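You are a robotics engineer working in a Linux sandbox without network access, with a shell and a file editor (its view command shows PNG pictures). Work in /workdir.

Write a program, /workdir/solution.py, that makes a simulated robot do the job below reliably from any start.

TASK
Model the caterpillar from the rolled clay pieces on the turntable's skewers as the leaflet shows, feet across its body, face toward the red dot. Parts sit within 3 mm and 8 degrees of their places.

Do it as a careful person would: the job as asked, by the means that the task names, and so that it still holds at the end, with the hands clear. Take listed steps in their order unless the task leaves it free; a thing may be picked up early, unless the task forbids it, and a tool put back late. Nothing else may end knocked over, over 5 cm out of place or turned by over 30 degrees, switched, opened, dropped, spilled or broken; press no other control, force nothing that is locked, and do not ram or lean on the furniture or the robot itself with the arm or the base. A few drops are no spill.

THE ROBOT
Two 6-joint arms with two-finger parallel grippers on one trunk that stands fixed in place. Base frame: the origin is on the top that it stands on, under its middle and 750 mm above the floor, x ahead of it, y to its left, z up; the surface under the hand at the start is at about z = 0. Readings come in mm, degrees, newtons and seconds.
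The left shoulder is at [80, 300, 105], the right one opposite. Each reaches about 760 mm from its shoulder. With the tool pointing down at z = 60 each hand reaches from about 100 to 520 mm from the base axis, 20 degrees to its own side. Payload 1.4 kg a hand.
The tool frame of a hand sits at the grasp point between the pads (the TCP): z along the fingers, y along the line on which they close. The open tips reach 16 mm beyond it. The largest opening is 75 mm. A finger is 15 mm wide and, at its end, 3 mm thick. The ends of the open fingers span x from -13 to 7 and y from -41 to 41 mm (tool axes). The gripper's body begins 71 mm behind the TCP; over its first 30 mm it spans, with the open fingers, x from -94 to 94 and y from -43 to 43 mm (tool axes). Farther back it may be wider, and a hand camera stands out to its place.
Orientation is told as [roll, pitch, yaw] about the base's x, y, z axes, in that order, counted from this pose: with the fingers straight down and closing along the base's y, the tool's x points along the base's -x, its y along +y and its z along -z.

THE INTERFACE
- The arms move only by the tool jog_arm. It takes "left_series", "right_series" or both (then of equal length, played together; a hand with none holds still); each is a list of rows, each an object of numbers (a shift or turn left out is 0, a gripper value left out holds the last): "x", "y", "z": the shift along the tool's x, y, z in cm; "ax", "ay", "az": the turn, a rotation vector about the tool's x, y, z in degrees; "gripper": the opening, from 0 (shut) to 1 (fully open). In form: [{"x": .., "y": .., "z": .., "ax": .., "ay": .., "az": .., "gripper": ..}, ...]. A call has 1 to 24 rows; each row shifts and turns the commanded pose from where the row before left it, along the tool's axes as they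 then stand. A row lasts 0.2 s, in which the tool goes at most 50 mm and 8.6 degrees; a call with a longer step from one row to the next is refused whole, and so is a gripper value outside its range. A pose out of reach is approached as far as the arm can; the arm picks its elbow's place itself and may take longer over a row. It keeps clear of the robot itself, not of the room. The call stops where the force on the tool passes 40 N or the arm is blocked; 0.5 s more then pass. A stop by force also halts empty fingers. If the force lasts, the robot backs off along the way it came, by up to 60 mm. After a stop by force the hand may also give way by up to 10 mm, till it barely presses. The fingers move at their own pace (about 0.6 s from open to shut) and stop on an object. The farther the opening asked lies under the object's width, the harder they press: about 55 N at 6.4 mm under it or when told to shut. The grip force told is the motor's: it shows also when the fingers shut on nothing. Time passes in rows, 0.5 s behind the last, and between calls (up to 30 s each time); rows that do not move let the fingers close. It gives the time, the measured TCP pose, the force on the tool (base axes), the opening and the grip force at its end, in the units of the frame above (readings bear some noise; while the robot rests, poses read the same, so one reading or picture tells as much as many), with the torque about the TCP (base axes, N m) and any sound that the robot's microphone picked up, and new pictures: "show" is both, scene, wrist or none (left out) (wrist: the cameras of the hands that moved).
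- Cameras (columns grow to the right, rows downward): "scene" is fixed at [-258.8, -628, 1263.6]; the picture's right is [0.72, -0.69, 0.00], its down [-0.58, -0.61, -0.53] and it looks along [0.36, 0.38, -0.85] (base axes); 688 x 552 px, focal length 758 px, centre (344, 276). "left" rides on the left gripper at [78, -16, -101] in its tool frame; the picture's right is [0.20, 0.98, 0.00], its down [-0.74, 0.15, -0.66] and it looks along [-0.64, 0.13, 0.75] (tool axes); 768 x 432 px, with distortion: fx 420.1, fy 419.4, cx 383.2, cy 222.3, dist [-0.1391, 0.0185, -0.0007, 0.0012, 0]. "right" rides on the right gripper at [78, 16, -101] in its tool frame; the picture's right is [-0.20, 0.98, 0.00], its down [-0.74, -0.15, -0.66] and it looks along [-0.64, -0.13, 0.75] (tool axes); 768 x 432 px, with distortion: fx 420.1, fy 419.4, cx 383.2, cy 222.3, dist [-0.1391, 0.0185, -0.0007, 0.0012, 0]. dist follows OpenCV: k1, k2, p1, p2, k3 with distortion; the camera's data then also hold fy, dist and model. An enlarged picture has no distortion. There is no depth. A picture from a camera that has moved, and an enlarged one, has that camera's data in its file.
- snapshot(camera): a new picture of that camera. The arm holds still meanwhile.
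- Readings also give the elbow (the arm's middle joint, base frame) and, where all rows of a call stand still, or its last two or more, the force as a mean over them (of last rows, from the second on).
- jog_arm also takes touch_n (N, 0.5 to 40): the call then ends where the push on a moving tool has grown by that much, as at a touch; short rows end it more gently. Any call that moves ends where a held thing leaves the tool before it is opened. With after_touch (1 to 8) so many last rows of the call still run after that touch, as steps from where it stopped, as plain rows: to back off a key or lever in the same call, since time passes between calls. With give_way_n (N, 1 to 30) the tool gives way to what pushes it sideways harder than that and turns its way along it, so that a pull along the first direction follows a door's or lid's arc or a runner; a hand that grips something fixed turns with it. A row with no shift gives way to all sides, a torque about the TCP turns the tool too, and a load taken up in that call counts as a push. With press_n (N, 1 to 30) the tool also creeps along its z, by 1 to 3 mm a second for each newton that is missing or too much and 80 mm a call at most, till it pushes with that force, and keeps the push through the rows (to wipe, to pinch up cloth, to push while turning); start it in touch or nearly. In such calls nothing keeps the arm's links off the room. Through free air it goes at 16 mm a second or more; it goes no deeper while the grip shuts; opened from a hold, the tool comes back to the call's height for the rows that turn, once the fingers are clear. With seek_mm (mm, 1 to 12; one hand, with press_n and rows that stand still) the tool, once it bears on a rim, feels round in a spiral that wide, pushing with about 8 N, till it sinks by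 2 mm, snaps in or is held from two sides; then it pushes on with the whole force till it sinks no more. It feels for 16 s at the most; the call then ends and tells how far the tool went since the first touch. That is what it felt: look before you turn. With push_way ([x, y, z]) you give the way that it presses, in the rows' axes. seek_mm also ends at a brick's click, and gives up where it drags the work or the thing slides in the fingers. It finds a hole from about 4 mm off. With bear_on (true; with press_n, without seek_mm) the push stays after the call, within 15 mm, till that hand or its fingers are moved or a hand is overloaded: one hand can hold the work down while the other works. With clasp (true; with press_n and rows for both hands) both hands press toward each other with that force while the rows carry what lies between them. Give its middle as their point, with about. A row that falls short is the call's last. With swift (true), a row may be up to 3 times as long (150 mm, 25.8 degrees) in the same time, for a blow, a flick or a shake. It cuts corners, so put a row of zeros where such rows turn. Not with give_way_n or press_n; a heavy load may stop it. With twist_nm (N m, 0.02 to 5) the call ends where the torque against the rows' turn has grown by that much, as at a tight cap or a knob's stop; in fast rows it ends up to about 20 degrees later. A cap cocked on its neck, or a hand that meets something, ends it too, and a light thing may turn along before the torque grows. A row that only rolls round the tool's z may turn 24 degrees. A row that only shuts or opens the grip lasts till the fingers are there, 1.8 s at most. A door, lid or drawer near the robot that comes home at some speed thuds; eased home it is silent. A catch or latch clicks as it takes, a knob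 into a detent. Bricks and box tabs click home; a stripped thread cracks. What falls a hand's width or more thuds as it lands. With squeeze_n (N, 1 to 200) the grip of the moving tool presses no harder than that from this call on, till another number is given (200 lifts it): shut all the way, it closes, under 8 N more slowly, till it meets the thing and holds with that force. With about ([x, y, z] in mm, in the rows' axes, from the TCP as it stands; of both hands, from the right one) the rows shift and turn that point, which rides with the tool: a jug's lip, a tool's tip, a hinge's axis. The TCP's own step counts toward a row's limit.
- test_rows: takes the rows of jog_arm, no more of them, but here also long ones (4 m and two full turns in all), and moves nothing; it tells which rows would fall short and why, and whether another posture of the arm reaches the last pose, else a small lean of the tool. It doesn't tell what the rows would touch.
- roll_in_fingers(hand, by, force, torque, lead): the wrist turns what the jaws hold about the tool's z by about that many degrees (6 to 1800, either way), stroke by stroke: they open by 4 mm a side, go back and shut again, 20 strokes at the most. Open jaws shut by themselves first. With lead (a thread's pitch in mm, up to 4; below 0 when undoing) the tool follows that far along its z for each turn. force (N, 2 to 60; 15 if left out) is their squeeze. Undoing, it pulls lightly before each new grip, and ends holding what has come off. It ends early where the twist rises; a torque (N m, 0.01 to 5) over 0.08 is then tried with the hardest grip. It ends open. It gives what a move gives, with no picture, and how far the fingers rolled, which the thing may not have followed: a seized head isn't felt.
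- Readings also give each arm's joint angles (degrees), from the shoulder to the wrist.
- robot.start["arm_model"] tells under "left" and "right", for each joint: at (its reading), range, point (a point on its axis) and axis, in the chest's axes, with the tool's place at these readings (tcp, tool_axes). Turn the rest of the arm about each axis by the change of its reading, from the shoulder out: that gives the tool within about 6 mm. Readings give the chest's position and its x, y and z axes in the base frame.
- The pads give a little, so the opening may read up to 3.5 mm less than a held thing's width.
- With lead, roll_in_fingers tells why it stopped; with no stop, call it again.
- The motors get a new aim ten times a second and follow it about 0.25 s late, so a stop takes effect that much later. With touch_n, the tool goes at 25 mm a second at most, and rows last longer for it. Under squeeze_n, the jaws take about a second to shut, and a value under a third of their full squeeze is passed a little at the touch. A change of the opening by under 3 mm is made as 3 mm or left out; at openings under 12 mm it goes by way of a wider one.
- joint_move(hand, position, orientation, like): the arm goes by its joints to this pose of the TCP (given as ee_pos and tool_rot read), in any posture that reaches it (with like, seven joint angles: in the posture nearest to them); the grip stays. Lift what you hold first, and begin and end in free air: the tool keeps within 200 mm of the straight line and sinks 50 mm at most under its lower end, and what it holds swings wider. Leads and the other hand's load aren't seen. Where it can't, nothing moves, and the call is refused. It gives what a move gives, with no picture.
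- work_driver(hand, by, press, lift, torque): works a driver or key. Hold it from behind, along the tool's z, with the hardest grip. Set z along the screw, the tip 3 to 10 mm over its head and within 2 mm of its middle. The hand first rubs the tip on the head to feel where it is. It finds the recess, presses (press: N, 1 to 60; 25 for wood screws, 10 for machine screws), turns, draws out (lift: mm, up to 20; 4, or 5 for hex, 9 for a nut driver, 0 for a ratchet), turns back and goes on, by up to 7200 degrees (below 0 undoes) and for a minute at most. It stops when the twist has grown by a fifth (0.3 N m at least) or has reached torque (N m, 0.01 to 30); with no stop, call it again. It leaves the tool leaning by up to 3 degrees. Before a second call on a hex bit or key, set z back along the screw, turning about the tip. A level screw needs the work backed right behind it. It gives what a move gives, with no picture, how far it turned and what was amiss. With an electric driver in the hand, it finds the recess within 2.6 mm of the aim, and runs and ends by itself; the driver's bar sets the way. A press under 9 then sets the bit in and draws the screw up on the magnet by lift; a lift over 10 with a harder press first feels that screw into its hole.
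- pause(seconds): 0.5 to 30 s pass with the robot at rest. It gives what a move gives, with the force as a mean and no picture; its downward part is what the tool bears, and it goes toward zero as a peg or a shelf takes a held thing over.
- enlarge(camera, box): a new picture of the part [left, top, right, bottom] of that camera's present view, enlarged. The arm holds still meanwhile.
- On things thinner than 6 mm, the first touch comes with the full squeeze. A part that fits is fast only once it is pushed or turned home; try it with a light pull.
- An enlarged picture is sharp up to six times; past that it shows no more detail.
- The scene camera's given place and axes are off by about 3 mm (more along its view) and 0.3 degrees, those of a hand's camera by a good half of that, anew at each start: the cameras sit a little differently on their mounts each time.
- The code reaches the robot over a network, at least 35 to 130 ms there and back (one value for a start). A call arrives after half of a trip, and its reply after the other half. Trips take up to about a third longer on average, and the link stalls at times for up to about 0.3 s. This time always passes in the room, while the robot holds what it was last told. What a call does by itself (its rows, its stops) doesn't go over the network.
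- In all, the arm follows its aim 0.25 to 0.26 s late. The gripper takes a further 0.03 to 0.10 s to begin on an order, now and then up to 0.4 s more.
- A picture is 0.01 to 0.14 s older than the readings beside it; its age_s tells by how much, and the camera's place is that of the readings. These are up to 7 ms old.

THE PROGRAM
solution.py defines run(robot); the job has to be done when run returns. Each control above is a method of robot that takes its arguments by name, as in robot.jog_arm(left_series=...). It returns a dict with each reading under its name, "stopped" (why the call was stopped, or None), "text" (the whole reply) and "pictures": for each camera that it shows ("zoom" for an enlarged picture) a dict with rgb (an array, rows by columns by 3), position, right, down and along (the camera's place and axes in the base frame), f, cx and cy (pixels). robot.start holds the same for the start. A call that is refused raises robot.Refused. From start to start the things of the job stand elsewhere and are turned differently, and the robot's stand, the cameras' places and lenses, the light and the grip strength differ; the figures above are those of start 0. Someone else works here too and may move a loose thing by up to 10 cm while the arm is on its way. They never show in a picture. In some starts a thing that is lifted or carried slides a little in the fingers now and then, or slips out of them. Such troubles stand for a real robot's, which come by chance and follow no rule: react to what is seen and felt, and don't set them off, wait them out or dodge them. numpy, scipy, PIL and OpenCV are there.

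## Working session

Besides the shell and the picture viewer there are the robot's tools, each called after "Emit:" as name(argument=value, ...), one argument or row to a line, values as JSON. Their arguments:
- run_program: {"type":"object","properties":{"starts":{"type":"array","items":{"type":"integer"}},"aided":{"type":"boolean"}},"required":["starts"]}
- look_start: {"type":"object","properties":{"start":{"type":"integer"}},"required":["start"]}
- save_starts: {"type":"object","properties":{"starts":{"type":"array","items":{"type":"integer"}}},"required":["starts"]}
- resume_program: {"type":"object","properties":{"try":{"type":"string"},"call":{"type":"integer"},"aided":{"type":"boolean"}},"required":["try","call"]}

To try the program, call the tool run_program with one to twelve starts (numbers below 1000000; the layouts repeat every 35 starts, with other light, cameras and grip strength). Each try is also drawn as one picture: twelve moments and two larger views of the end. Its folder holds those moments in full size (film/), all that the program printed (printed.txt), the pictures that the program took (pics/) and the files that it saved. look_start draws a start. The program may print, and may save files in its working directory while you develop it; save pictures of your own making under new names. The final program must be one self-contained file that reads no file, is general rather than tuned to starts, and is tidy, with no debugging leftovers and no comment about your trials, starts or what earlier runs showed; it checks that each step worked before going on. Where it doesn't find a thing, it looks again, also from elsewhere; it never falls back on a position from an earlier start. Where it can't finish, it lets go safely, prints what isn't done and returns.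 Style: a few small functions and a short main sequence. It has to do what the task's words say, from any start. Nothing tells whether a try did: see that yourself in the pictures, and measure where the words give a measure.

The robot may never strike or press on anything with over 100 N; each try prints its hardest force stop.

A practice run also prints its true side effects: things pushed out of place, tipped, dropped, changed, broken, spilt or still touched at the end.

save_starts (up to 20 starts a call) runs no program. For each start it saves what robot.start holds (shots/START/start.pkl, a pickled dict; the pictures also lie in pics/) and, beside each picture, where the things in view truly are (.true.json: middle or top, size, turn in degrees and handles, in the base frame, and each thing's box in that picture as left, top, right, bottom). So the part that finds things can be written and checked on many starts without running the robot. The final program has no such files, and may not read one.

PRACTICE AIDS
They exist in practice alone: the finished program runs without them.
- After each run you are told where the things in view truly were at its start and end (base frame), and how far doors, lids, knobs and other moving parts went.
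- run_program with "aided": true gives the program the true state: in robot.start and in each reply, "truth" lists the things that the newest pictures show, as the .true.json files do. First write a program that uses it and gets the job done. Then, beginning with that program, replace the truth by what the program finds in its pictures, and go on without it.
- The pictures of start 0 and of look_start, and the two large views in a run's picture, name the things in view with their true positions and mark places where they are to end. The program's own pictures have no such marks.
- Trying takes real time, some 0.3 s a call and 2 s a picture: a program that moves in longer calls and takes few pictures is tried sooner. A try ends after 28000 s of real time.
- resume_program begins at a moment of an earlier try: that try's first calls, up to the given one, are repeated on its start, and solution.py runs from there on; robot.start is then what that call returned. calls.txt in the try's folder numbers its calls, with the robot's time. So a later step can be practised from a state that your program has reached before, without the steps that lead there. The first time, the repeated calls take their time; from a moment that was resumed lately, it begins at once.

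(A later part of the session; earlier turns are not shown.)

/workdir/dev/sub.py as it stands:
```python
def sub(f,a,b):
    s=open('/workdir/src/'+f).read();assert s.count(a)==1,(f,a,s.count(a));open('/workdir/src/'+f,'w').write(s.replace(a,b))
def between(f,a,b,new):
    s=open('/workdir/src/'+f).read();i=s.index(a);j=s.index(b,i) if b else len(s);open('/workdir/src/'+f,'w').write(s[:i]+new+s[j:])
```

Emit:
run_program(
  starts=[37,4,7,19,12],
  aided=true,
)

```text
start 37: the program ran to its end; ended at 2204 s after 1738 calls; force stops 0; side effects: none; picture: runs/019_start37/film.png
truly, at the start (base frame, mm): modelling turntable middle [326.0, -106.0, 74.0], turned -90.0 degrees; pair of clay feet middle [117.0, 39.0, 7.0], turned 154.0 degrees; grey clay ball middle [156.0, 133.0, 34.0], turned 179.0 degrees; pair of clay feet middle [281.0, 396.0, 7.0], turned -16.0 degrees; red clay ball middle [414.0, 205.0, 32.0], turned 4.0 degrees; yellow clay bobble middle [112.0, -196.0, 9.0], turned 151.0 degrees; pair of clay feet middle [319.0, 196.0, 17.0], turned 97.0 degrees; cream clay ball middle [371.0, 120.0, 29.0], turned -38.0 degrees; yellow clay bobble middle [399.0, -449.0, 19.0], turned -104.0 degrees; pair of clay feet middle [204.0, 126.0, 17.0], turned 37.0 degrees; brown clay ball middle [331.0, 385.0, 17.0], turned -20.0 degrees; blue clay collar middle [316.0, -243.0, 16.0], turned -156.0 degrees; green clay head middle [293.0, -483.0, 35.0], turned 97.0 degrees; red clay feeler middle [274.0, -361.0, 16.0], turned 120.0 degrees; red clay feeler middle [201.0, -306.0, 16.0], turned 112.0 degrees; caterpillar ware board middle [306.0, -106.0, 12.0], turned -90.0 degrees
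truly, at the end (base frame, mm): modelling turntable middle [326.0, -106.0, 74.0], turned -90.0 degrees; pair of clay feet middle [318.0, -181.0, 53.0], turned -91.0 degrees; pair of clay feet middle [328.0, -143.0, 53.0], turned -90.0 degrees; red clay ball middle [331.0, -98.0, 81.0], turned -17.0 degrees; yellow clay bobble middle [14.0, -289.0, 10.0], turned -57.0 degrees; cream clay ball middle [328.0, -143.0, 78.0], turned -64.0 degrees; yellow clay bobble middle [331.0, -98.0, 112.0], turned 4.0 degrees; brown clay ball middle [317.0, -181.0, 74.0], turned 2.0 degrees; yellow clay bobble middle [328.0, -143.0, 105.0], turned 71.0 degrees; blue clay collar middle [316.0, -243.0, 16.0], turned -156.0 degrees; green clay head middle [293.0, -483.0, 35.0], turned 97.0 degrees; red clay feeler middle [274.0, -361.0, 16.0], turned 120.0 degrees; red clay feeler middle [201.0, -306.0, 16.0], turned 112.0 degrees
the left arm falls short; looking again
the right arm falls short; looking again
no free place to set the bobble down; looking again
the right arm falls short; looking again
the bobble has slipped; looking again
the bobble is out of reach; looking again
the bobble is out of reach; looking again
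the bobble is out of reach; looking again
the bobble is out of reach; looking again
the bobble is out of reach; looking again
the bobble is out of reach; looking again
the bobble is out of reach; looking again
the bobble is out of reach; looking again
the bobble is out of reach; looking again
the bobble is out of reach; looking again
the bobble is out of reach; looking again
Not done. Missing: ['bobble', 'collar', 'head', 'feeler', 'feeler']. Not seen to sit true: [].
built 10 t 2203.8 calls 1387 pics 476

start 4: the program ran to its end; ended at 2719 s after 2779 calls; force stops 0; side effects: none; picture: runs/019_start4/film.png
truly, at the start (base frame, mm): modelling turntable middle [372.0, -39.0, 74.0], turned -90.0 degrees; grey clay ball middle [480.0, 333.0, 34.0], turned -129.0 degrees; pair of clay feet middle [199.0, 208.0, 17.0], turned -69.0 degrees; red clay ball middle [355.0, 351.0, 32.0], turned 154.0 degrees; yellow clay bobble middle [164.0, -318.0, 9.0], turned 137.0 degrees; pair of clay feet middle [309.0, 122.0, 17.0], turned -113.0 degrees; cream clay ball middle [383.0, 183.0, 29.0], turned 158.0 degrees; yellow clay bobble middle [287.0, -280.0, 19.0], turned 59.0 degrees; pair of clay feet middle [220.0, 354.0, 17.0], turned 115.0 degrees; brown clay ball middle [371.0, 292.0, 25.0], turned -45.0 degrees; yellow clay bobble middle [227.0, -405.0, 19.0], turned -177.0 degrees; blue clay collar middle [300.0, -436.0, 16.0], turned 153.0 degrees; green clay head middle [431.0, -289.0, 35.0], turned 147.0 degrees; red clay feeler middle [185.0, -142.0, 23.0], turned 155.0 degrees; red clay feeler middle [242.0, -306.0, 16.0], turned -92.0 degrees; caterpillar ware board middle [352.0, -39.0, 12.0], turned -90.0 degrees
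truly, at the end (base frame, mm): modelling turntable middle [372.0, -39.0, 74.0], turned -90.0 degrees; pair of clay feet middle [373.0, -76.0, 53.0], turned -87.0 degrees; grey clay ball middle [368.0, 19.0, 83.0], turned -173.0 degrees; pair of clay feet middle [363.0, -114.0, 53.0], turned -90.0 degrees; red clay ball middle [378.0, -30.0, 81.0], turned 8.0 degrees; yellow clay bobble middle [15.0, -224.0, 10.0], turned 179.0 degrees; pair of clay feet middle [368.0, 20.0, 53.0], turned -90.0 degrees; cream clay ball middle [374.0, -76.0, 78.0], turned 139.0 degrees; yellow clay bobble middle [378.0, -31.0, 112.0], turned -78.0 degrees; pair of clay feet middle [378.0, -31.0, 53.0], turned 90.0 degrees; brown clay ball middle [363.0, -113.0, 74.0], turned -94.0 degrees; yellow clay bobble middle [374.0, -76.0, 105.0], turned 16.0 degrees; blue clay collar middle [300.0, -436.0, 16.0], turned 153.0 degrees; green clay head middle [431.0, -289.0, 35.0], turned 147.0 degrees; red clay feeler middle [170.0, -160.0, 6.0], turned 130.0 degrees; red clay feeler middle [242.0, -306.0, 16.0], turned -92.0 degrees
the right arm stopped: stopped in row 3 (right hand): the held thing left the tool; the commanded pose is now the measured one; looking again
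the bobble has slipped; looking again
the right arm stopped: stopped in row 1 (right hand): the held thing left the tool; the commanded pose is now the measured one; looking again
the bobble is out of reach; looking again
the bobble is out of reach; looking again
the bobble is out of reach; looking again
the bobble is out of reach; looking again
the bobble is out of reach; looking again
the bobble is out of reach; looking again
the bobble is out of reach; looking again
the bobble is out of reach; looking again
the bobble is out of reach; looking again
the bobble is out of reach; looking again
the bobble is out of reach; looking again
the bobble is out of reach; looking again
the bobble is out of reach; looking again
Not done. Missing: ['bobble', 'collar', 'head', 'feeler', 'feeler']. Not seen to sit true: [].
built 10 t 2718.5 calls 1704 pics 521

start 7: the program ran to its end; ended at 1822 s after 1372 calls; force stops 0; side effects: none; picture: runs/019_start7/film.png
truly, at the start (base frame, mm): modelling turntable middle [376.0, -56.0, 74.0], turned -90.0 degrees; pair of clay feet middle [319.0, 293.0, 17.0], turned -43.0 degrees; grey clay ball middle [237.0, 245.0, 34.0], turned -65.0 degrees; pair of clay feet middle [421.0, 298.0, 17.0], turned 122.0 degrees; red clay ball middle [294.0, 161.0, 32.0], turned 175.0 degrees; yellow clay bobble middle [182.0, -217.0, 9.0], turned 141.0 degrees; pair of clay feet middle [199.0, 135.0, 17.0], turned -7.0 degrees; cream clay ball middle [553.0, 257.0, 19.0], turned 76.0 degrees; yellow clay bobble middle [377.0, -354.0, 19.0], turned 121.0 degrees; pair of clay feet middle [255.0, 335.0, 17.0], turned 31.0 degrees; brown clay ball middle [463.0, 172.0, 25.0], turned 176.0 degrees; yellow clay bobble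 middle [300.0, -476.0, 9.0], turned 90.0 degrees; blue clay collar middle [299.0, -398.0, 16.0], turned -1.0 degrees; green clay head middle [435.0, -310.0, 35.0], turned -73.0 degrees; red clay feeler middle [254.0, -270.0, 16.0], turned -142.0 degrees; red clay feeler middle [186.0, -169.0, 6.0], turned -9.0 degrees
truly, at the end (base frame, mm): modelling turntable middle [376.0, -56.0, 74.0], turned -90.0 degrees; pair of clay feet middle [378.0, -93.0, 53.0], turned -90.0 degrees; grey clay ball middle [371.0, 2.0, 83.0], turned -121.0 degrees; pair of clay feet middle [372.0, 2.0, 53.0], turned 90.0 degrees; red clay ball middle [381.0, -48.0, 81.0], turned 116.0 degrees; yellow clay bobble middle [382.0, -48.0, 112.0], turned 145.0 degrees; pair of clay feet middle [368.0, -132.0, 53.0], turned 90.0 degrees; cream clay ball middle [377.0, -93.0, 78.0], turned 108.0 degrees; yellow clay bobble middle [368.0, -131.0, 99.0], turned -146.0 degrees; pair of clay feet middle [382.0, -48.0, 53.0], turned 91.0 degrees; brown clay ball middle [367.0, -131.0, 74.0], turned -135.0 degrees; yellow clay bobble middle [378.0, -93.0, 105.0], turned -145.0 degrees; blue clay collar middle [371.0, 2.0, 112.0], turned 164.0 degrees; green clay head middle [371.0, 2.0, 143.0], turned -91.0 degrees; red clay feeler middle [372.0, 14.0, 174.0], turned -119.0 degrees; red clay feeler middle [186.0, -169.0, 6.0], turned -10.0 degrees
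the feeler is out of reach; looking again
the feeler is out of reach; looking again
the feeler is out of reach; looking again
the feeler is out of reach; looking again
the feeler is out of reach; looking again
the feeler is out of reach; looking again
the fingers missed the feeler; looking again
the feeler is out of reach; looking again
the feeler is out of reach; looking again
the feeler is out of reach; looking again
the feeler is out of reach; looking again
the feeler is out of reach; looking again
the feeler is out of reach; looking again
the feeler is out of reach; looking again
the feeler is out of reach; looking again
the feeler is out of reach; looking again
Not done. Missing: ['feeler']. Not seen to sit true: [].
built 14 t 1822.3 calls 1352 pics 514

start 19: the program ran to its end; ended at 3080 s after 1889 calls; force stops 0; side effects: none; picture: runs/019_start19/film.png
truly, at the start (base frame, mm): modelling turntable middle [371.0, -15.0, 74.0], turned -90.0 degrees; pair of clay feet middle [350.0, 208.0, 17.0], turned -125.0 degrees; pair of clay feet middle [357.0, 394.0, 13.0], turned -43.0 degrees; red clay ball middle [439.0, 306.0, 32.0], turned -11.0 degrees; yellow clay bobble middle [427.0, -227.0, 19.0], turned 9.0 degrees; pair of clay feet middle [640.0, 230.0, 7.0], turned 70.0 degrees; cream clay ball middle [283.0, 295.0, 29.0], turned 106.0 degrees; yellow clay bobble middle [195.0, -289.0, 19.0], turned -46.0 degrees; pair of clay feet middle [188.0, 401.0, 12.0], turned -151.0 degrees; brown clay ball middle [436.0, 362.0, 25.0], turned -2.0 degrees; yellow clay bobble middle [157.0, -238.0, 9.0], turned -116.0 degrees; blue clay collar middle [416.0, -172.0, 16.0], turned -85.0 degrees; green clay head middle [480.0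, -310.0, 35.0], turned -112.0 degrees; red clay feeler middle [405.0, -367.0, 16.0], turned 73.0 degrees; red clay feeler middle [410.0, -324.0, 16.0], turned -92.0 degrees; caterpillar ware board middle [351.0, -15.0, 12.0], turned -90.0 degrees
truly, at the end (base frame, mm): modelling turntable middle [371.0, -15.0, 74.0], turned -90.0 degrees; pair of clay feet middle [367.0, 43.0, 53.0], turned -90.0 degrees; grey clay ball middle [250.0, 414.0, 24.0], turned -155.0 degrees; pair of clay feet middle [377.0, -8.0, 53.0], turned -90.0 degrees; red clay ball middle [439.0, 306.0, 32.0], turned -11.0 degrees; yellow clay bobble middle [427.0, -227.0, 19.0], turned 9.0 degrees; pair of clay feet middle [640.0, 230.0, 7.0], turned 70.0 degrees; cream clay ball middle [283.0, 295.0, 29.0], turned 106.0 degrees; yellow clay bobble middle [195.0, -289.0, 19.0], turned -46.0 degrees; pair of clay feet middle [372.0, -52.0, 53.0], turned 89.0 degrees; brown clay ball middle [436.0, 362.0, 25.0], turned -2.0 degrees; yellow clay bobble middle [157.0, -238.0, 9.0], turned -116.0 degrees; blue clay collar middle [416.0, -172.0, 16.0], turned -85.0 degrees; green clay head middle [480.0, -310.0, 35.0], turned -112.0 degrees; red clay feeler middle [405.0, -367.0, 16.0], turned 73.0 degrees; red clay feeler middle [410.0, -324.0, 16.0], turned -92.0 degrees
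the feet is out of reach; looking again
the feet is out of reach; looking again
the feet is out of reach; looking again
the feet is out of reach; looking again
the feet is out of reach; looking again
the feet is out of reach; looking again
the feet is out of reach; looking again
the feet is out of reach; looking again
the feet is out of reach; looking again
the feet is out of reach; looking again
the feet is out of reach; looking again
the feet is out of reach; looking again
the left arm falls short; looking again
the feet is out of reach; looking again
the feet is out of reach; looking again
the feet is out of reach; looking again
Not done. Missing: ['feet', 'grey ball', 'red ball', 'cream ball', 'brown ball', 'bobble', 'bobble', 'bobble', 'collar', 'head', 'feeler', 'feeler']. Not seen to sit true: [].
built 3 t 3080.1 calls 1886 pics 945

start 12: the program ran to its end; ended at 1400 s after 984 calls; force stops 0; side effects: none; picture: runs/019_start12/film.png
truly, at the start (base frame, mm): modelling turntable middle [367.0, 58.0, 74.0], turned -89.0 degrees; pair of clay feet middle [193.0, 150.0, 17.0], turned -70.0 degrees; grey clay ball middle [559.0, 311.0, 24.0], turned 109.0 degrees; pair of clay feet middle [92.0, 141.0, 7.0], turned -81.0 degrees; red clay ball middle [397.0, 331.0, 32.0], turned -83.0 degrees; yellow clay bobble middle [333.0, -261.0, 19.0], turned -36.0 degrees; pair of clay feet middle [324.0, 346.0, 17.0], turned -87.0 degrees; cream clay ball middle [487.0, 413.0, 29.0], turned 104.0 degrees; yellow clay bobble middle [320.0, -158.0, 19.0], turned -34.0 degrees; pair of clay feet middle [307.0, 258.0, 17.0], turned -17.0 degrees; brown clay ball middle [323.0, 427.0, 25.0], turned 146.0 degrees; yellow clay bobble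 middle [264.0, -327.0, 19.0], turned -34.0 degrees; blue clay collar middle [372.0, -118.0, 16.0], turned -93.0 degrees; green clay head middle [464.0, -246.0, 35.0], turned 42.0 degrees; red clay feeler middle [347.0, -346.0, 11.0], turned -100.0 degrees; red clay feeler middle [219.0, -242.0, 16.0], turned -57.0 degrees
truly, at the end (base frame, mm): modelling turntable middle [367.0, 58.0, 74.0], turned -89.0 degrees; grey clay ball middle [362.0, 116.0, 83.0], turned 58.0 degrees; red clay ball middle [372.0, 67.0, 81.0], turned -174.0 degrees; yellow clay bobble middle [372.0, 66.0, 112.0], turned -23.0 degrees; pair of clay feet middle [362.0, 116.0, 53.0], turned -88.0 degrees; cream clay ball middle [369.0, 22.0, 78.0], turned -47.0 degrees; brown clay ball middle [360.0, -16.0, 74.0], turned -29.0 degrees; blue clay collar middle [361.0, 116.0, 112.0], turned -99.0 degrees; green clay head middle [362.0, 116.0, 143.0], turned -90.0 degrees; red clay feeler middle [362.0, 104.0, 174.0], turned 109.0 degrees; red clay feeler middle [362.0, 127.0, 174.0], turned -75.0 degrees
the brown ball has slipped; looking again
the left arm stopped: stopped in row 1 (left hand): the held thing left the tool; the commanded pose is now the measured one; looking again
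the left arm stopped: stopped in row 4 (left hand): the held thing left the tool; the commanded pose is now the measured one; looking again
the left arm stopped: stopped in row 7 (left hand): the held thing left the tool; the commanded pose is now the measured one; looking again
the right arm stopped: stopped in row 4 (right hand): the held thing left the tool; the commanded pose is now the measured one; looking again
The caterpillar is done.
built 15 t 1399.5 calls 962 pics 287
```

```bash
cd /workdir
grep -v "balk" runs/019_start37/dev.txt | awk '/brown ball DONE/{p=1} p' | cut -c1-200 | sed -n '1,130p' | grep -v "sight_turntable\|inspect" | tail -95
```

```text
[545 t819 v159] best_rest [254.1  99.8  29. ] pitch 40 slant -0 tilt 80
[548 t829 v159]       straight 1 2 err [0.3 0.2 0.6] 0.4deg F [ 0.  -1.3  1. ] 19.8
[553 t834 v161]    examine bobble q0.91 m0 at [246.7  92.5  19.5] tilt 44 moved [0.7 0.5 1.7] 43.7 true [253.0, 84.0, 21.0] 75 134.0
[554 t840 v161] best_grasp bobble 2.9 right pitch -10 slant 0 21.0
[558 t850 v162]    approach bobble q1.00 m0 at [250.1  93.1  21.6] tilt 1 moved [3.4 0.6 3.8] 0.9 true [253.0, 84.0, 21.0] 75 134.0
[560 t852 v162]       straight 2 2 err [-0.5  0.6 -0.7] 0.1deg F [0.3 1.  0. ] 31.2
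[566 t858 v162]       straight 1 6 err [ 0.8  0.5 -0.5] 0.2deg F [-0.2  0.2 -0.1] 31.2
[569 t861 v163]    measure_load bobble q1.00 m0 at [250.7  91.5  62.2] tilt 2 moved [ 0.7 -0.1 -0.3] 0.7 true [253.0, 84.0, 61.0] 75 133.0
[569 t861 v163] best_seating pitch -11 slant 0 2.0
[569 t861 v163] best_seating pitch -11 slant 0 2.0
[571 t865 v164]    measure_load bobble q1.00 m0 at [323.9 -91.9 160.4] tilt 0 moved [ 0.1 -0.  -0. ] 0.5 true [328.0, -96.0, 161.0] 77 107.0
[574 t868 v165]       straight 1.5 2 err [-0.2 -0.   0.2] 0.1deg F [1.4 1.8 1.1] 20.0
[575 t868 v166]    measure_load bobble q1.00 m0 at [325.1 -94.4 128.6] tilt 0 moved [-0.1  0.   0. ] 0.3 true [330.0, -99.0, 129.0] 77 107.0
[576 t869 v166]       straight 0.7 1 err [ 0.4 -0.2 -0.1] 0.3deg F [0.3 0.2 0.1] 20.0
[579 t872 v166]       straight 1.5 3 err [ 0.2 -0.3  0.5] 0.5deg F [-0.4 -0.4  3.5] 20.0
[580 t872 v167]    measure_load bobble q0.67 m0 at [329.4 -95.6 117.5] tilt 1 moved [ 3.8 -0.9  4.6] 0.7 true [330.0, -99.0, 124.0] 82 106.0
[582 t873 v168]    measure_load bobble q0.67 m0 at [326.8 -96.5 150.2] tilt 1 moved [-0.4  0.1  0.6] 0.7 true [328.0, -101.0, 155.0] 80 106.0
[585 t875 v169]       straight 1.5 2 err [0.8 0.6 0.2] 0.2deg F [1.6 0.2 0.7] 20.0
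[586 t875 v170]    measure_load bobble q0.65 m0 at [324.6 -93.  129.6] tilt 1 moved [-0.5  0.1  0.6] 1.3 true [326.0, -98.0, 134.0] 81 107.0
[588 t877 v170]       straight 0.7 2 err [-0.5 -0.2  0.4] 0.3deg F [ 0.1 -0.4  0.3] 20.0
[594 t882 v170]       straight 1.5 6 err [-1.4 -0.  -1.4] 0.8deg F [-3.2  0.5  0.3] 20.0
[595 t882 v171]    measure_load bobble q0.61 m0 at [322.2 -93.9 111.4] tilt 1 moved [-0.6 -0.2  0. ] 2.1 true [321.0, -97.0, 118.0] 111 97.0
[596 t883 v171]       straight 2 1 err [-1.1  0.3 -1.2] 0.6deg F [-4.1  0.2 -0.2] 19.8
[598 t886 v171] put_on bobble DONE cpu 143 rss 318
[604 t893 v175]    examine bobble q1.00 m0 at [ 385.5 -447.3   19.1] tilt 0 moved [-0.5 -1.3  1.3] 1.4 true [399.0, -449.0, 19.0] 0 -104.0
[604 t893 v175] best_grasp bobble 1.9 right pitch -10 slant 0 21.0
[607 t898 v176]    approach bobble q1.00 m0 at [ 386.1 -447.7   19.2] tilt 1 moved [ 0.5 -0.4  1.4] 0.7 true [399.0, -449.0, 19.0] 0 -104.0
[610 t901 v176]       straight 2 3 err [ 0.6  0.3 -1.1] 0.2deg F [ 0.4 -0.3  0.9] 29.9
[615 t906 v176]       straight 1 5 err [-0.4 -0.6  0. ] 0.2deg F [-0.2  0.5 -0.5] 29.9
[618 t909 v177]    measure_load bobble q1.00 m0 at [ 385.1 -448.1   61. ] tilt 1 moved [-0.3 -0.7 -0.1] 0.5 true [399.0, -449.0, 61.0] 1 -104.0
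[618 t909 v177] best_seating pitch -10 slant 1 2.0
[618 t909 v177] best_seating pitch -10 slant 1 2.0
[620 t914 v178]    measure_load bobble q0.98 m0 at [324.5 -94.4 160. ] tilt 1 moved [ 0.2  0.1 -0.2] 0.5 true [331.0, -101.0, 162.0] 1 3.0
[622 t916 v179]       straight 1.5 1 err [-0.2  0.1 -0.9] 0.5deg F [1.7 0.2 1.2] 20.0
[623 t916 v180]    measure_load bobble q0.98 m0 at [324.4 -91.7 127.9] tilt 1 moved [-0. -0.  0.] 0.8 true [331.0, -98.0, 129.0] 0 3.0
[624 t917 v180]       straight 0.7 1 err [-0.2 -0.2 -0.5] 0.4deg F [-1.2 -1.  -1.3] 20.0
[625 t918 v180]       straight 1.5 1 err [0.1 0.4 0.6] 0.3deg F [-0.1 -0.3  1.6] 20.0
[626 t918 v181]    measure_load bobble q1.00 m0 at [324.6 -91.4 113.5] tilt 0 moved [-0.1 -0.1  0.1] 0.5 true [332.0, -97.0, 115.0] 1 4.0
[627 t919 v181]       straight 2 1 err [ 0.2  0.2 -1.1] 0.3deg F [-0.4 -0.4 -0.1] 20.0
[629 t922 v181] put_on bobble DONE cpu 150 rss 318
[657 t957 v195] survey 6 bobbl 0.71 [ 268 -122] colla 0.70 [ 306 -238] bobbl 0.66 [ 140 -402] feele 0.65 [ 250 -364] feele 0.64 [ 176 -306] head 0.62 [ 280 -478]
[660 t971 v197]    examine bobble q0.97 m2 at [ 267.6 -122.1   55.3] tilt 141 moved [-0.4 -0.1  1.5] 141.3 true [277.0, -129.0, 55.0] 141 52.0
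[661 t978 v197] best_grasp bobble 35.2 right pitch -60 slant -6 21.0
[665 t988 v198]    approach bobble q1.00 m0 at [ 269.1 -122.1   57.6] tilt 140 moved [ 1.5 -0.   1.1] 1.0 true [277.0, -129.0, 55.0] 141 52.0
[666 t990 v198]       straight 2 1 err [ 0.9 -0.3  0.7] 0.4deg F [-0.5 -1.1 -0.2] 29.9
[668 t992 v198]       straight 1 2 err [ 0.   0.8 -0.5] 0.4deg F [-0.2 -0.3  0.1] 29.9
[671 t995 v199]    measure_load bobble q1.00 m0 at [ 268.6 -120.8   98.7] tilt 140 moved [ 0.8  1.5 -0.2] 0.3 true [276.0, -129.0, 96.0] 141 54.0
[671 t995 v199] best_seating none
[671 t995 v199] best_rest [226.1  84.6  29.7] pitch 40 slant 0 tilt 40
[675 t1008 v199]       straight 1 3 err [ 0.1 -0.6 -0.1] 0.3deg F [ 1.1 -0.5  0.3] 20.0
[680 t1013 v201]    examine bobble q0.09 m0 at [233.5  82.2  26. ] tilt 40 moved [-3.2  0.6  4.6] 40.4 true [268.0, 57.0, 19.0] 141 112.0
[706 t1050 v213] survey 6 colla 0.69 [ 306 -238] bobbl 0.66 [ 138 -402] feele 0.66 [ 250 -364] bobbl 0.65 [264  62] feele 0.65 [ 176 -304] head 0.61 [ 280 -478]
[710 t1062 v215]    examine bobble q1.00 m0 at [ 138.4 -403.2   18.9] tilt 1 moved [ 0.4 -1.2  1.1] 1.4 true [152.0, -408.0, 19.0] 0 -55.0
[710 t1062 v215] best_grasp bobble 1.3 right pitch -0 slant 8 21.0
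[713 t1067 v216]    approach bobble q1.00 m0 at [ 138.8 -403.1   19. ] tilt 0 moved [0.4 0.  1.2] 0.4 true [152.0, -408.0, 19.0] 0 -55.0
[714 t1068 v216]       straight 2 1 err [ 0.  -0.2  1.3] 0.1deg F [-0.4  0.7  0. ] 29.9
[715 t1070 v216]       straight 1 1 err [-0.2  0.3 -0. ] 0.3deg F [-0.1  0.1  0. ] 29.9
[718 t1073 v217]    measure_load bobble q1.00 m0 at [ 138.  -401.6   61.8] tilt 1 moved [-0.5 -0.   0.1] 1.0 true [151.0, -407.0, 62.0] 0 -55.0
[718 t1073 v217] best_seating pitch -0 slant 8 2.0
[718 t1073 v217] best_seating pitch -0 slant 8 2.0
[720 t1079 v218]    measure_load bobble q1.00 m0 at [ 320.6 -139.3  148.3] tilt 1 moved [ 0.3 -0.  -0.3] 1.2 true [328.0, -145.0, 151.0] 2 71.0
[723 t1081 v219]       straight 1.5 2 err [0.3 0.4 0.4] 0.3deg F [ 0.6  0.3 -0.2] 20.0
[724 t1081 v220]    measure_load bobble q1.00 m0 at [ 320.1 -136.3  123. ] tilt 1 moved [-0. -0.  0.] 0.6 true [327.0, -142.0, 125.0] 2 71.0
[730 t1086 v220]       straight 0.7 6 err [-1.5 -0.5  0.1] 0.3deg F [-0.7 -1.2 -0.9] 20.0
[732 t1088 v220]       straight 1.5 2 err [ 0.2 -0.  -0. ] 0.3deg F [1.1 0.4 0.8] 20.0
[733 t1088 v221]    measure_load bobble q1.00 m0 at [ 320.  -136.8  106.7] tilt 1 moved [-0.  -0.   0.1] 0.5 true [327.0, -142.0, 109.0] 4 71.0
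[734 t1089 v221]       straight 2 1 err [ 0.6 -0.6 -0.3] 0.1deg F [ 0.1 -0.1  0.1] 20.0
[736 t1092 v221] put_on bobble DONE cpu 187 rss 319
[743 t1102 v225]    examine bobble q0.99 m2 at [263.   63.5  20.3] tilt 141 moved [-1.  -0.5  2.5] 140.9 true [268.0, 57.0, 19.0] 141 112.0
[743 t1102 v225] best_grasp bobble 37.0 right pitch -41 slant 9 21.0
[747 t1113 v226]    approach bobble q1.00 m0 at [264.4  63.5  21.9] tilt 138 moved [1.4 0.1 1.4] 2.6 true [268.0, 57.0, 19.0] 141 112.0
[748 t1114 v226]       straight 2 1 err [0.1 1.1 0.9] 0.6deg F [-0.1  0.8  0.1] 29.9
[752 t1118 v226]       straight 1 4 err [0.7 0.7 0.3] 0.1deg F [0.  1.  0.1] 29.9
[755 t1120 v227]    measure_load bobble q1.00 m0 at [266.3  61.2  64.3] tilt 137 moved [ 1.5 -1.1  1.3] 1.2 true [268.0, 56.0, 62.0] 141 111.0
[755 t1120 v227] best_seating none
[755 t1120 v227] best_rest [195.9  76.7  30.8] pitch 40 slant 8 tilt 57
[759 t1133 v227]       straight 1 2 err [-0.7  0.5  0.5] 0.5deg F [-1.4  1.9  1.5] 20.3
[764 t1138 v229]    examine bobble q1.00 m0 at [207.1  77.5  22.1] tilt 0 moved [-0.9 -0.5  4.3] 0.4 true [213.0, 70.0, 21.0] 53 -154.0
[764 t1138 v229] best_grasp bobble 1.4 right pitch -10 slant 8 21.0
[767 t1146 v230]    approach bobble q0.80 m0 at [206.4  78.9  20.9] tilt 0 moved [-0.8  1.4 -1.2] 0.6 true [213.0, 70.0, 21.0] 53 -154.0
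[768 t1148 v230]       straight 2 1 err [ 1.  -1.  -0.7] 0.5deg F [0.1 0.2 0.7] 30.4
[769 t1149 v230]       straight 1 1 err [ 0.5  0.1 -0.3] 0.3deg F [ 0.9  0.2 -0.1] 30.4
[772 t1153 v231]    measure_load bobble q0.67 m0 at [206.1  76.4  59.4] tilt 1 moved [ 0.8 -0.1  0.3] 0.8 true [212.0, 68.0, 59.0] 54 -154.0
[772 t1153 v231] best_seating pitch -10 slant 8 2.0
[772 t1153 v231] best_seating pitch -10 slant 8 2.0
[774 t1158 v232]    measure_load bobble q0.67 m0 at [ 306.9 -171.9  148.6] tilt 0 moved [-0. -0.  0.] 1.3 true [316.0, -178.0, 149.0] 53 -118.0
[778 t1161 v233]       straight 1.5 3 err [-0.1 -0.2  0.1] 0.3deg F [ 0.3 -0.5  0.1] 20.0
[779 t1161 v234]    measure_load bobble q0.79 m0 at [ 308.8 -174.7  117.5] tilt 1 moved [-0.1 -0.1  0.2] 0.9 true [318.0, -181.0, 119.0] 53 -118.0
[783 t1165 v234]       straight 0.7 4 err [ 0.2  0.  -0.4] 0.3deg F [-0.6  0.3 -0.1] 20.0
[789 t1170 v234]       straight 1.5 6 err [ 0.1  0.4 -1.4] 0.3deg F [-0.3  3.2  3.2] 20.0
[790 t1170 v235]    measure_load bobble q1.00 m0 at [ 312.  -171.3  108.1] tilt 1 moved [3.1 2.7 8.2] 0.9 true [322.0, -174.0, 109.0] 87 -179.0
[792 t1172 v236]    measure_load bobble q1.00 m0 at [ 310.  -182.2  149.3] tilt 4 moved [ 0.3  0.4 -0.3] 1.1 true [319.0, -187.0, 150.0] 86 -174.0
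[795 t1174 v237]       straight 1.5 2 err [ 0.6 -0.6 -0.7] 0.3deg F [ 0.   0.4 -0.2] 20.0
[796 t1174 v238]    measure_load bobble q1.00 m0 at [ 309.7 -177.   116.2] tilt 1 moved [-0.1 -0.2  0.2] 0.5 true [319.0, -182.0, 117.0] 83 -144.0
[800 t1178 v238]       straight 0.7 4 err [0.7 0.1 0.1] 0.2deg F [ 0.2 -0.4  0.1] 20.0
```

```bash
cd /workdir && grep -v "balk" runs/019_start37/dev.txt | awk '/^\[800 /{p=1} p' | cut -c1-200 | grep -v "sight_turntable\|inspect" | head -40; echo; grep -n "TROUBLE" runs/019_start37/dev.txt | head -8 | cut -c1-200
```

```text
[800 t1178 v238]       straight 0.7 4 err [0.7 0.1 0.1] 0.2deg F [ 0.2 -0.4  0.1] 20.0
[806 t1183 v238]       straight 1.5 6 err [3.7 2.2 0.9] 0.8deg F [2.8 2.4 6.8] 20.0
[809 t1186 v238]       straight 1.5 3 err [-21.6 -17.6  -5.5] 7.1deg F [-0.5 -0.1  0.4] 19.5
[809 t1186 v238] put_on TROUBLE OutOfReach the right arm falls short ['put_on', 'thread_on', 'ease', 'straight', 'straight', 'follow']
[837 t1225 v250] survey 4 colla 0.69 [ 306 -238] feele 0.65 [ 176 -306] feele 0.64 [ 250 -364] head 0.60 [ 280 -478]
[837 t1225 v250] best_rest TROUBLE OutOfReach no free place to set the bobble down ['best_rest']
[837 t1225 v250] recover TROUBLE OutOfReach no free place to set the bobble down ['recover', 'set_down', 'best_rest']
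[863 t1271 v261] survey 4 colla 0.69 [ 306 -238] feele 0.66 [ 176 -304] feele 0.64 [ 250 -364] head 0.61 [ 280 -478]
[863 t1271 v261] best_rest [246.4  81.5  26.7] pitch 40 slant -0 tilt 51
[872 t1303 v261]       straight 1 6 err [ 0.6 -1.3  5.4] 0.8deg F [ -1.5 -10.2  17.2] 19.2
[878 t1308 v261]       straight 1 6 err [ 0.7 -0.6  2.2] 0.6deg F [ -4.2 -15.8  29.8] 19.2
[880 t1310 v261] recover TROUBLE OutOfReach the right arm falls short ['recover', 'set_down', 'release', 'straight', 'straight', 'follow']
[907 t1352 v273] survey 5 colla 0.69 [ 308 -238] bobbl 0.65 [236  86] feele 0.65 [ 178 -306] feele 0.64 [ 250 -364] head 0.61 [ 280 -478]
[913 t1369 v277]    examine bobble q1.00 m2 at [234.4  88.2  18.6] tilt 141 moved [-1.6  0.2  0.8] 141.3 true [239.0, 79.0, 19.0] 141 136.0
[913 t1369 v277] best_grasp bobble 35.0 left pitch -51 slant 6 21.0
[916 t1375 v278]    approach bobble q1.00 m0 at [234.8  86.4  20.8] tilt 138 moved [ 0.4 -1.8  0.3] 2.8 true [239.0, 79.0, 19.0] 141 136.0
[917 t1377 v278]       straight 2 1 err [-0.6 -0.7  0.3] 0.2deg F [-0.4 -1.1 -0.1] 29.9
[918 t1378 v278]       straight 1 1 err [ 0.4  0.5 -0.1] 0.5deg F [-0.9  1.4  0.3] 29.9
[921 t1382 v279]    measure_load bobble q1.00 m0 at [235.8  88.4  62.4] tilt 138 moved [ 0.7  0.2 -0.3] 0.8 true [239.0, 81.0, 61.0] 141 136.0
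[921 t1382 v279] best_seating none
[921 t1382 v279] best_rest [199.4 102.9  28.7] pitch 40 slant 0 tilt 47
[924 t1392 v279]       straight 1 2 err [0.8 0.4 0.1] 0.2deg F [-1.2 -1.2  1. ] 20.0
[929 t1398 v281]    examine bobble q0.22 m0 at [191.4  85.7  27.8] tilt 76 moved [-6.2 -7.9  6.3] 76.3 true [196.0, 56.0, 19.0] 141 -167.0
[953 t1428 v292] survey 5 colla 0.69 [ 306 -238] bobbl 0.66 [190  62] feele 0.66 [ 176 -304] feele 0.65 [ 250 -364] head 0.62 [ 280 -478]
[957 t1446 v294]    examine bobble q0.97 m2 at [188.4  62.9  21. ] tilt 141 moved [ 0.4 -1.1  3.2] 141.1 true [196.0, 56.0, 19.0] 141 -167.0
[959 t1460 v294] best_grasp bobble 38.0 left pitch -41 slant 0 21.0
[963 t1470 v295]    approach bobble q1.00 m0 at [187.9  61.2  20.4] tilt 140 moved [-0.5 -1.7 -0.1] 1.3 true [196.0, 56.0, 19.0] 141 -167.0
[965 t1472 v295]       straight 2 2 err [-0.4 -0.5 -0.4] 0.3deg F [0.5 0.2 0. ] 30.2
[967 t1474 v295]       straight 1 2 err [ 0.5 -0.8  0.1] 0.1deg F [0.3 0.3 0.4] 30.2
[970 t1478 v296]    measure_load bobble q1.00 m0 at [187.1  61.9  62.4] tilt 138 moved [ 0.2 -0.  -0.2] 2.2 true [195.0, 56.0, 61.0] 140 -167.0
[970 t1478 v296] best_seating none
[970 t1478 v296] best_rest [211.4 111.1  28.3] pitch 40 slant -0 tilt 57
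[978 t1494 v296]       straight 1 6 err [-0.4  0.2  0.9] 0.5deg F [-2.   0.1  6. ] 20.3
[983 t1499 v298]    examine bobble q1.00 m0 at [209.3 102.9  19.2] tilt 1 moved [-0.7  0.9  1.4] 1.4 true [216.0, 93.0, 21.0] 53 -84.0
[984 t1505 v298] best_grasp bobble 2.5 right pitch -0 slant -0 21.0
[988 t1514 v299]    approach bobble q1.00 m0 at [213.  101.7  21.3] tilt 1 moved [ 3.6 -1.2  3.5] 0.6 true [216.0, 93.0, 21.0] 53 -84.0
[989 t1515 v299]       straight 2 1 err [-0.8  0.6  0.8] 0.3deg F [-0.6 -0.3  0.6] 32.2
[994 t1520 v299]       straight 1 5 err [-0.3 -0.4 -0.9] 0.2deg F [-0.5 -0.5 -0.2] 32.2
[997 t1523 v300]    measure_load bobble q1.00 m0 at [212.5 100.7  61.2] tilt 1 moved [ 0.1 -0.5  0.3] 0.3 true [216.0, 93.0, 60.0] 53 -84.0
[997 t1523 v300] best_seating pitch -1 slant 0 2.0

210:[429 t650 v126] put_on TROUBLE OutOfReach the left arm falls short ['put_on', 'fetch', 'set_down', 'release', 'straight', 'straight', 'follow']
377:[809 t1186 v238] put_on TROUBLE OutOfReach the right arm falls short ['put_on', 'thread_on', 'ease', 'straight', 'straight', 'follow']
379:[837 t1225 v250] best_rest TROUBLE OutOfReach no free place to set the bobble down ['best_rest']
380:[837 t1225 v250] recover TROUBLE OutOfReach no free place to set the bobble down ['recover', 'set_down', 'best_rest']
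385:[880 t1310 v261] recover TROUBLE OutOfReach the right arm falls short ['recover', 'set_down', 'release', 'straight', 'straight', 'follow']
427:[1017 t1543 v303] put_on TROUBLE Trouble the bobble has slipped ['put_on', 'thread_on', 'measure_load']
433:[1051 t1595 v319] best_grasp TROUBLE Crowded no way to take the bobble ['best_grasp']
434:[1051 t1595 v319] make_room TROUBLE Trouble the bobble is out of reach ['make_room']
```

```bash
cd /workdir && for r in 12 4; do grep -v "balk\|sight_turntable\|inspect" runs/019_start$r/dev.txt | grep -B5 -A3 "STOP\|has slipped" | cut -c1-190 | grep -v "straight 2"; echo ======; done
```

```text
[394 t520 v118] best_grasp brown ball 4.4 left pitch -20 slant 8 34.0
[398 t531 v119]    approach brown ball q1.00 m1 at [302.  437.4  24.6] tilt 3 moved [-2.3  0.7  0.2] 3.2 true [323.0, 427.0, 25.0] 0 146.0
[401 t535 v119]       straight 1 1 err [-0.9 -0.3 -0.3] 0.3deg F [ 0.2 -0.2 -0.3] 45.1
[404 t538 v120]    measure_load brown ball q0.14 m0 at [301.6 439.8  68.2] tilt 1 moved [1.  3.4 2.1] 3.7 true [314.0, 420.0, 27.0] 45 145.0
[404 t538 v120] put_on TROUBLE Trouble the brown ball has slipped ['put_on', 'fetch', 'take_up', 'measure_load']
[405 t540 v120] STOP stopped in row 1 (left hand): the held thing left the tool; the commanded pose is now the measured one
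[405 t540 v120] recover TROUBLE Stopped the left arm stopped: stopped in row 1 (left hand): the held thing left the tool; the commanded pose is now the measured one ['recover', 'back_off', '
[433 t576 v132] survey 8 colla 0.69 [ 364 -106] bobbl 0.67 [ 328 -250] feele 0.66 [ 226 -224] feele 0.65 [ 352 -326] bobbl 0.63 [ 314 -148] head 0.61 [ 458 -232] bobbl 0.57 [ 260 -318] brown
[443 t598 v138]    examine brown ball q1.00 m1 at [298.  430.2  26.2] tilt 38 moved [-0.   0.2  1.8] 38.4 true [315.0, 421.0, 27.0] 41 146.0
--
[586 t789 v178]    examine collar q1.00 m2 at [ 364.1 -107.5   14. ] tilt 0 moved [ 0.1 -3.5 -1.5] 0.7 true [372.0, -118.0, 16.0] 0 -93.0
[587 t795 v178] best_grasp collar 6.9 left pitch -30 slant 0 40.0
[591 t804 v179]    approach collar q0.93 m2 at [ 364.3 -109.1   16.9] tilt 0 moved [ 0.2 -1.6  1.4] 1.1 true [372.0, -118.0, 16.0] 0 -93.0
[598 t812 v179]       straight 1 2 err [ 0.6 -0.5  0.4] 0.5deg F [0.4 0.6 0.1] 49.6
[600 t815 v179] STOP stopped in row 4 (left hand): the held thing left the tool; the commanded pose is now the measured one
[600 t815 v179] put_on TROUBLE Stopped the left arm stopped: stopped in row 4 (left hand): the held thing left the tool; the commanded pose is now the measured one ['put_on', 'fetch', 'take_
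[628 t853 v191] survey 4 colla 0.69 [ 364 -106] feele 0.66 [ 228 -224] feele 0.63 [ 354 -324] head 0.62 [ 460 -232]
[634 t870 v195]    examine collar q1.00 m2 at [ 363.1 -107.7   15.2] tilt 1 moved [-0.9 -3.7 -0.3] 0.5 true [371.0, -119.0, 16.0] 0 -94.0
--
[647 t895 v196]       straight 1 6 err [-0.6  0.3 -2.6] 0.2deg F [0.2 0.2 0.2] 49.9
[650 t898 v197]    measure_load collar q0.86 m1 at [ 363.5 -108.5   56.7] tilt 0 moved [ 0.3 -0.4  0.4] 0.2 true [371.0, -117.0, 55.0] 0 -94.0
[650 t898 v197] best_seating pitch -30 slant 0 2.0
[650 t898 v197] best_seating pitch -30 slant 0 2.0
[651 t902 v197] STOP stopped in row 7 (left hand): the held thing left the tool; the commanded pose is now the measured one
[651 t902 v197] put_on TROUBLE Stopped the left arm stopped: stopped in row 7 (left hand): the held thing left the tool; the commanded pose is now the measured one ['put_on', 'thread_on', 't
[679 t938 v209] survey 4 colla 0.69 [382 -76] feele 0.67 [ 226 -224] feele 0.66 [ 352 -326] head 0.59 [ 458 -232]
[685 t957 v213]    examine collar q1.00 m2 at [383.6 -76.6  15.8] tilt 0 moved [-0.4 -2.6  0.3] 1.6 true [391.0, -88.0, 16.0] 0 -102.0
--
[727 t1031 v223]    examine head q0.93 m2 at [ 459.  -231.9   34. ] tilt 0 moved [ 1.  -1.9 -0. ] 43.4 true [464.0, -246.0, 35.0] 0 42.0
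[727 t1031 v223] best_grasp head 25.0 right pitch -10 slant -8 52.0
[731 t1042 v224]    approach head q0.91 m4 at [ 457.  -230.2   34.3] tilt 0 moved [-2.   1.7  0.3] 0.7 true [464.0, -246.0, 35.0] 0 42.0
[742 t1053 v224]       straight 1 6 err [ 1.   0.6 -0.6] 0.2deg F [0.9 0.6 0.8] 61.8
[744 t1058 v224] STOP stopped in row 4 (right hand): the held thing left the tool; the commanded pose is now the measured one
[744 t1058 v224] put_on TROUBLE Stopped the right arm stopped: stopped in row 4 (right hand): the held thing left the tool; the commanded pose is now the measured one ['put_on', 'fetch', 'ta
[770 t1094 v235] survey 3 feele 0.67 [ 226 -224] feele 0.65 [ 352 -324] head 0.62 [ 660 -256]
[777 t1114 v239]    examine head q0.98 m2 at [ 660.4 -256.9   25.6] tilt 135 moved [-1.6 -0.9  1.6] 135.2 true [665.0, -272.0, 24.0] 136 115.0
======
[257 t421 v71]    examine feet q0.94 m2 at [244.6 124.9  19.9] tilt 90 moved [2.6 0.9 3.4] 89.6 true [241.0, 124.0, 20.0] 90 -31.0
[258 t427 v71] best_grasp feet 6.5 right pitch -50 slant 2 54.0
[262 t436 v72]    approach feet q0.82 m1 at [247.9 126.7  22. ] tilt 89 moved [3.2 1.8 1.9] 0.5 true [241.0, 124.0, 20.0] 90 -31.0
[269 t443 v72]       straight 1 6 err [0.3 1.2 3.1] 0.3deg F [0.2 0.8 0.4] 64.2
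[271 t447 v72] STOP stopped in row 3 (right hand): the held thing left the tool; the commanded pose is now the measured one
[271 t447 v72] put_on TROUBLE Stopped the right arm stopped: stopped in row 3 (right hand): the held thing left the tool; the commanded pose is now the measured one ['put_on', 'fetch', 'take
[298 t484 v84] survey 13 bobbl 0.74 [ 150 -314] feele 0.72 [ 170 -138] colla 0.69 [ 280 -438] bobbl 0.67 [ 210 -406] feele 0.67 [ 244 -308] bobbl 0.66 [ 276 -282] cream 0.66 [392 178] head 0
[310 t506 v92]    examine feet q0.49 m0 at [241.2 127.   14. ] tilt 98 moved [ 1.2 -1.  -2.5] 97.6 true [237.0, 126.0, 20.0] 90 133.0
--
[1039 t1551 v293] best_seating pitch -17 slant 9 2.0
[1041 t1557 v294]    measure_load bobble q1.00 m0 at [ 360.9 -120.8  151. ] tilt 1 moved [-0.  0.  0.] 1.1 true [364.0, -116.0, 152.0] 98 -173.0
[1046 t1562 v295]       straight 1.5 4 err [-0.2 -0.2 -1.1] 0.3deg F [-0.7  0.4  0.2] 19.8
[1047 t1562 v296]    measure_load bobble q0.98 m0 at [ 359.5 -117.9  115.8] tilt 1 moved [-0.1 -0.   0. ] 1.2 true [362.0, -113.0, 116.0] 99 -175.0
[1053 t1567 v296]       straight 0.7 6 err [ 0.6 -0.4 -0.4] 0.4deg F [-1.  -1.4 -1.1] 19.8
[1057 t1571 v296] STOP stopped in row 1 (right hand): the held thing left the tool; the commanded pose is now the measured one
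[1057 t1571 v296]       straight 1.5 4 err [-12.5  -6.7  -8. ] 4.1deg F [0.6 0.8 0.2] 9.9
[1063 t1577 v296]       straight 1.5 6 err [2.2 0.8 2.7] 0.8deg F [0.3 0.3 2.3] 0.0
[1063 t1577 v296] put_on TROUBLE Trouble the bobble has slipped ['put_on', 'thread_on', 'measure_load']
[1088 t1610 v307] survey 5 feele 0.71 [ 154 -166] bobbl 0.69 [438 -38] colla 0.68 [ 282 -438] feele 0.67 [ 244 -308] head 0.60 [ 420 -296]
[1094 t1626 v311]    examine bobble q0.81 m0 at [437.9 -37.7  55.6] tilt 1 moved [-0.1  0.3  1.8] 0.9 true [437.0, -32.0, 56.0] 97 2.0
[1095 t1633 v311] best_grasp bobble 3.5 right pitch -20 slant -0 21.0
--
[1108 t1652 v313] best_seating pitch -20 slant 0 2.0
[1110 t1655 v314]    measure_load bobble q1.00 m0 at [ 359.1 -114.   144.7] tilt 1 moved [-0.1  0.1  0.1] 1.8 true [360.0, -109.0, 146.0] 97 -41.0
[1113 t1658 v315]       straight 1.5 2 err [-0.1 -1.2 -0. ] 0.2deg F [0.9 1.  0.1] 18.1
[1114 t1658 v316]    measure_load bobble q1.00 m0 at [ 361.1 -120.4  116.4] tilt 0 moved [ 0. -0. -0.] 0.2 true [363.0, -116.0, 117.0] 98 -41.0
[1117 t1660 v316]       straight 0.7 3 err [-0.1  0.2 -0.4] 0.3deg F [-0.2 -0.3  0.5] 18.1
[1121 t1665 v316] STOP stopped in row 1 (right hand): the held thing left the tool; the commanded pose is now the measured one
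[1121 t1665 v316]       straight 1.5 4 err [ 1.4  0.4 -6. ] 0.4deg F [ 1.6 -1.  -0.6] 5.0
[1124 t1668 v316] STOP stopped in row 1 (right hand): the held thing left the tool; the commanded pose is now the measured one
[1124 t1668 v316]       straight 1.5 3 err [-0.7 -0.6  9.7] 0.7deg F [0.4 0.6 1. ] 0.0
[1125 t1669 v316] STOP stopped in row 1 (right hand): the held thing left the tool; the commanded pose is now the measured one
[1125 t1669 v316] put_on TROUBLE Stopped the right arm stopped: stopped in row 1 (right hand): the held thing left the tool; the commanded pose is now the measured one ['put_on', 'thread_on'
[1152 t1704 v328] survey 5 bobbl 0.73 [   6 -218] feele 0.71 [ 152 -166] colla 0.69 [ 280 -438] feele 0.68 [ 244 -308] head 0.60 [ 418 -298]
[1158 t1721 v332]    examine bobble q0.80 m0 at [  10.  -218.3   12.4] tilt 8 moved [-0.   1.7  4.6] 8.2 true [15.0, -224.0, 10.0] 97 180.0
======
```

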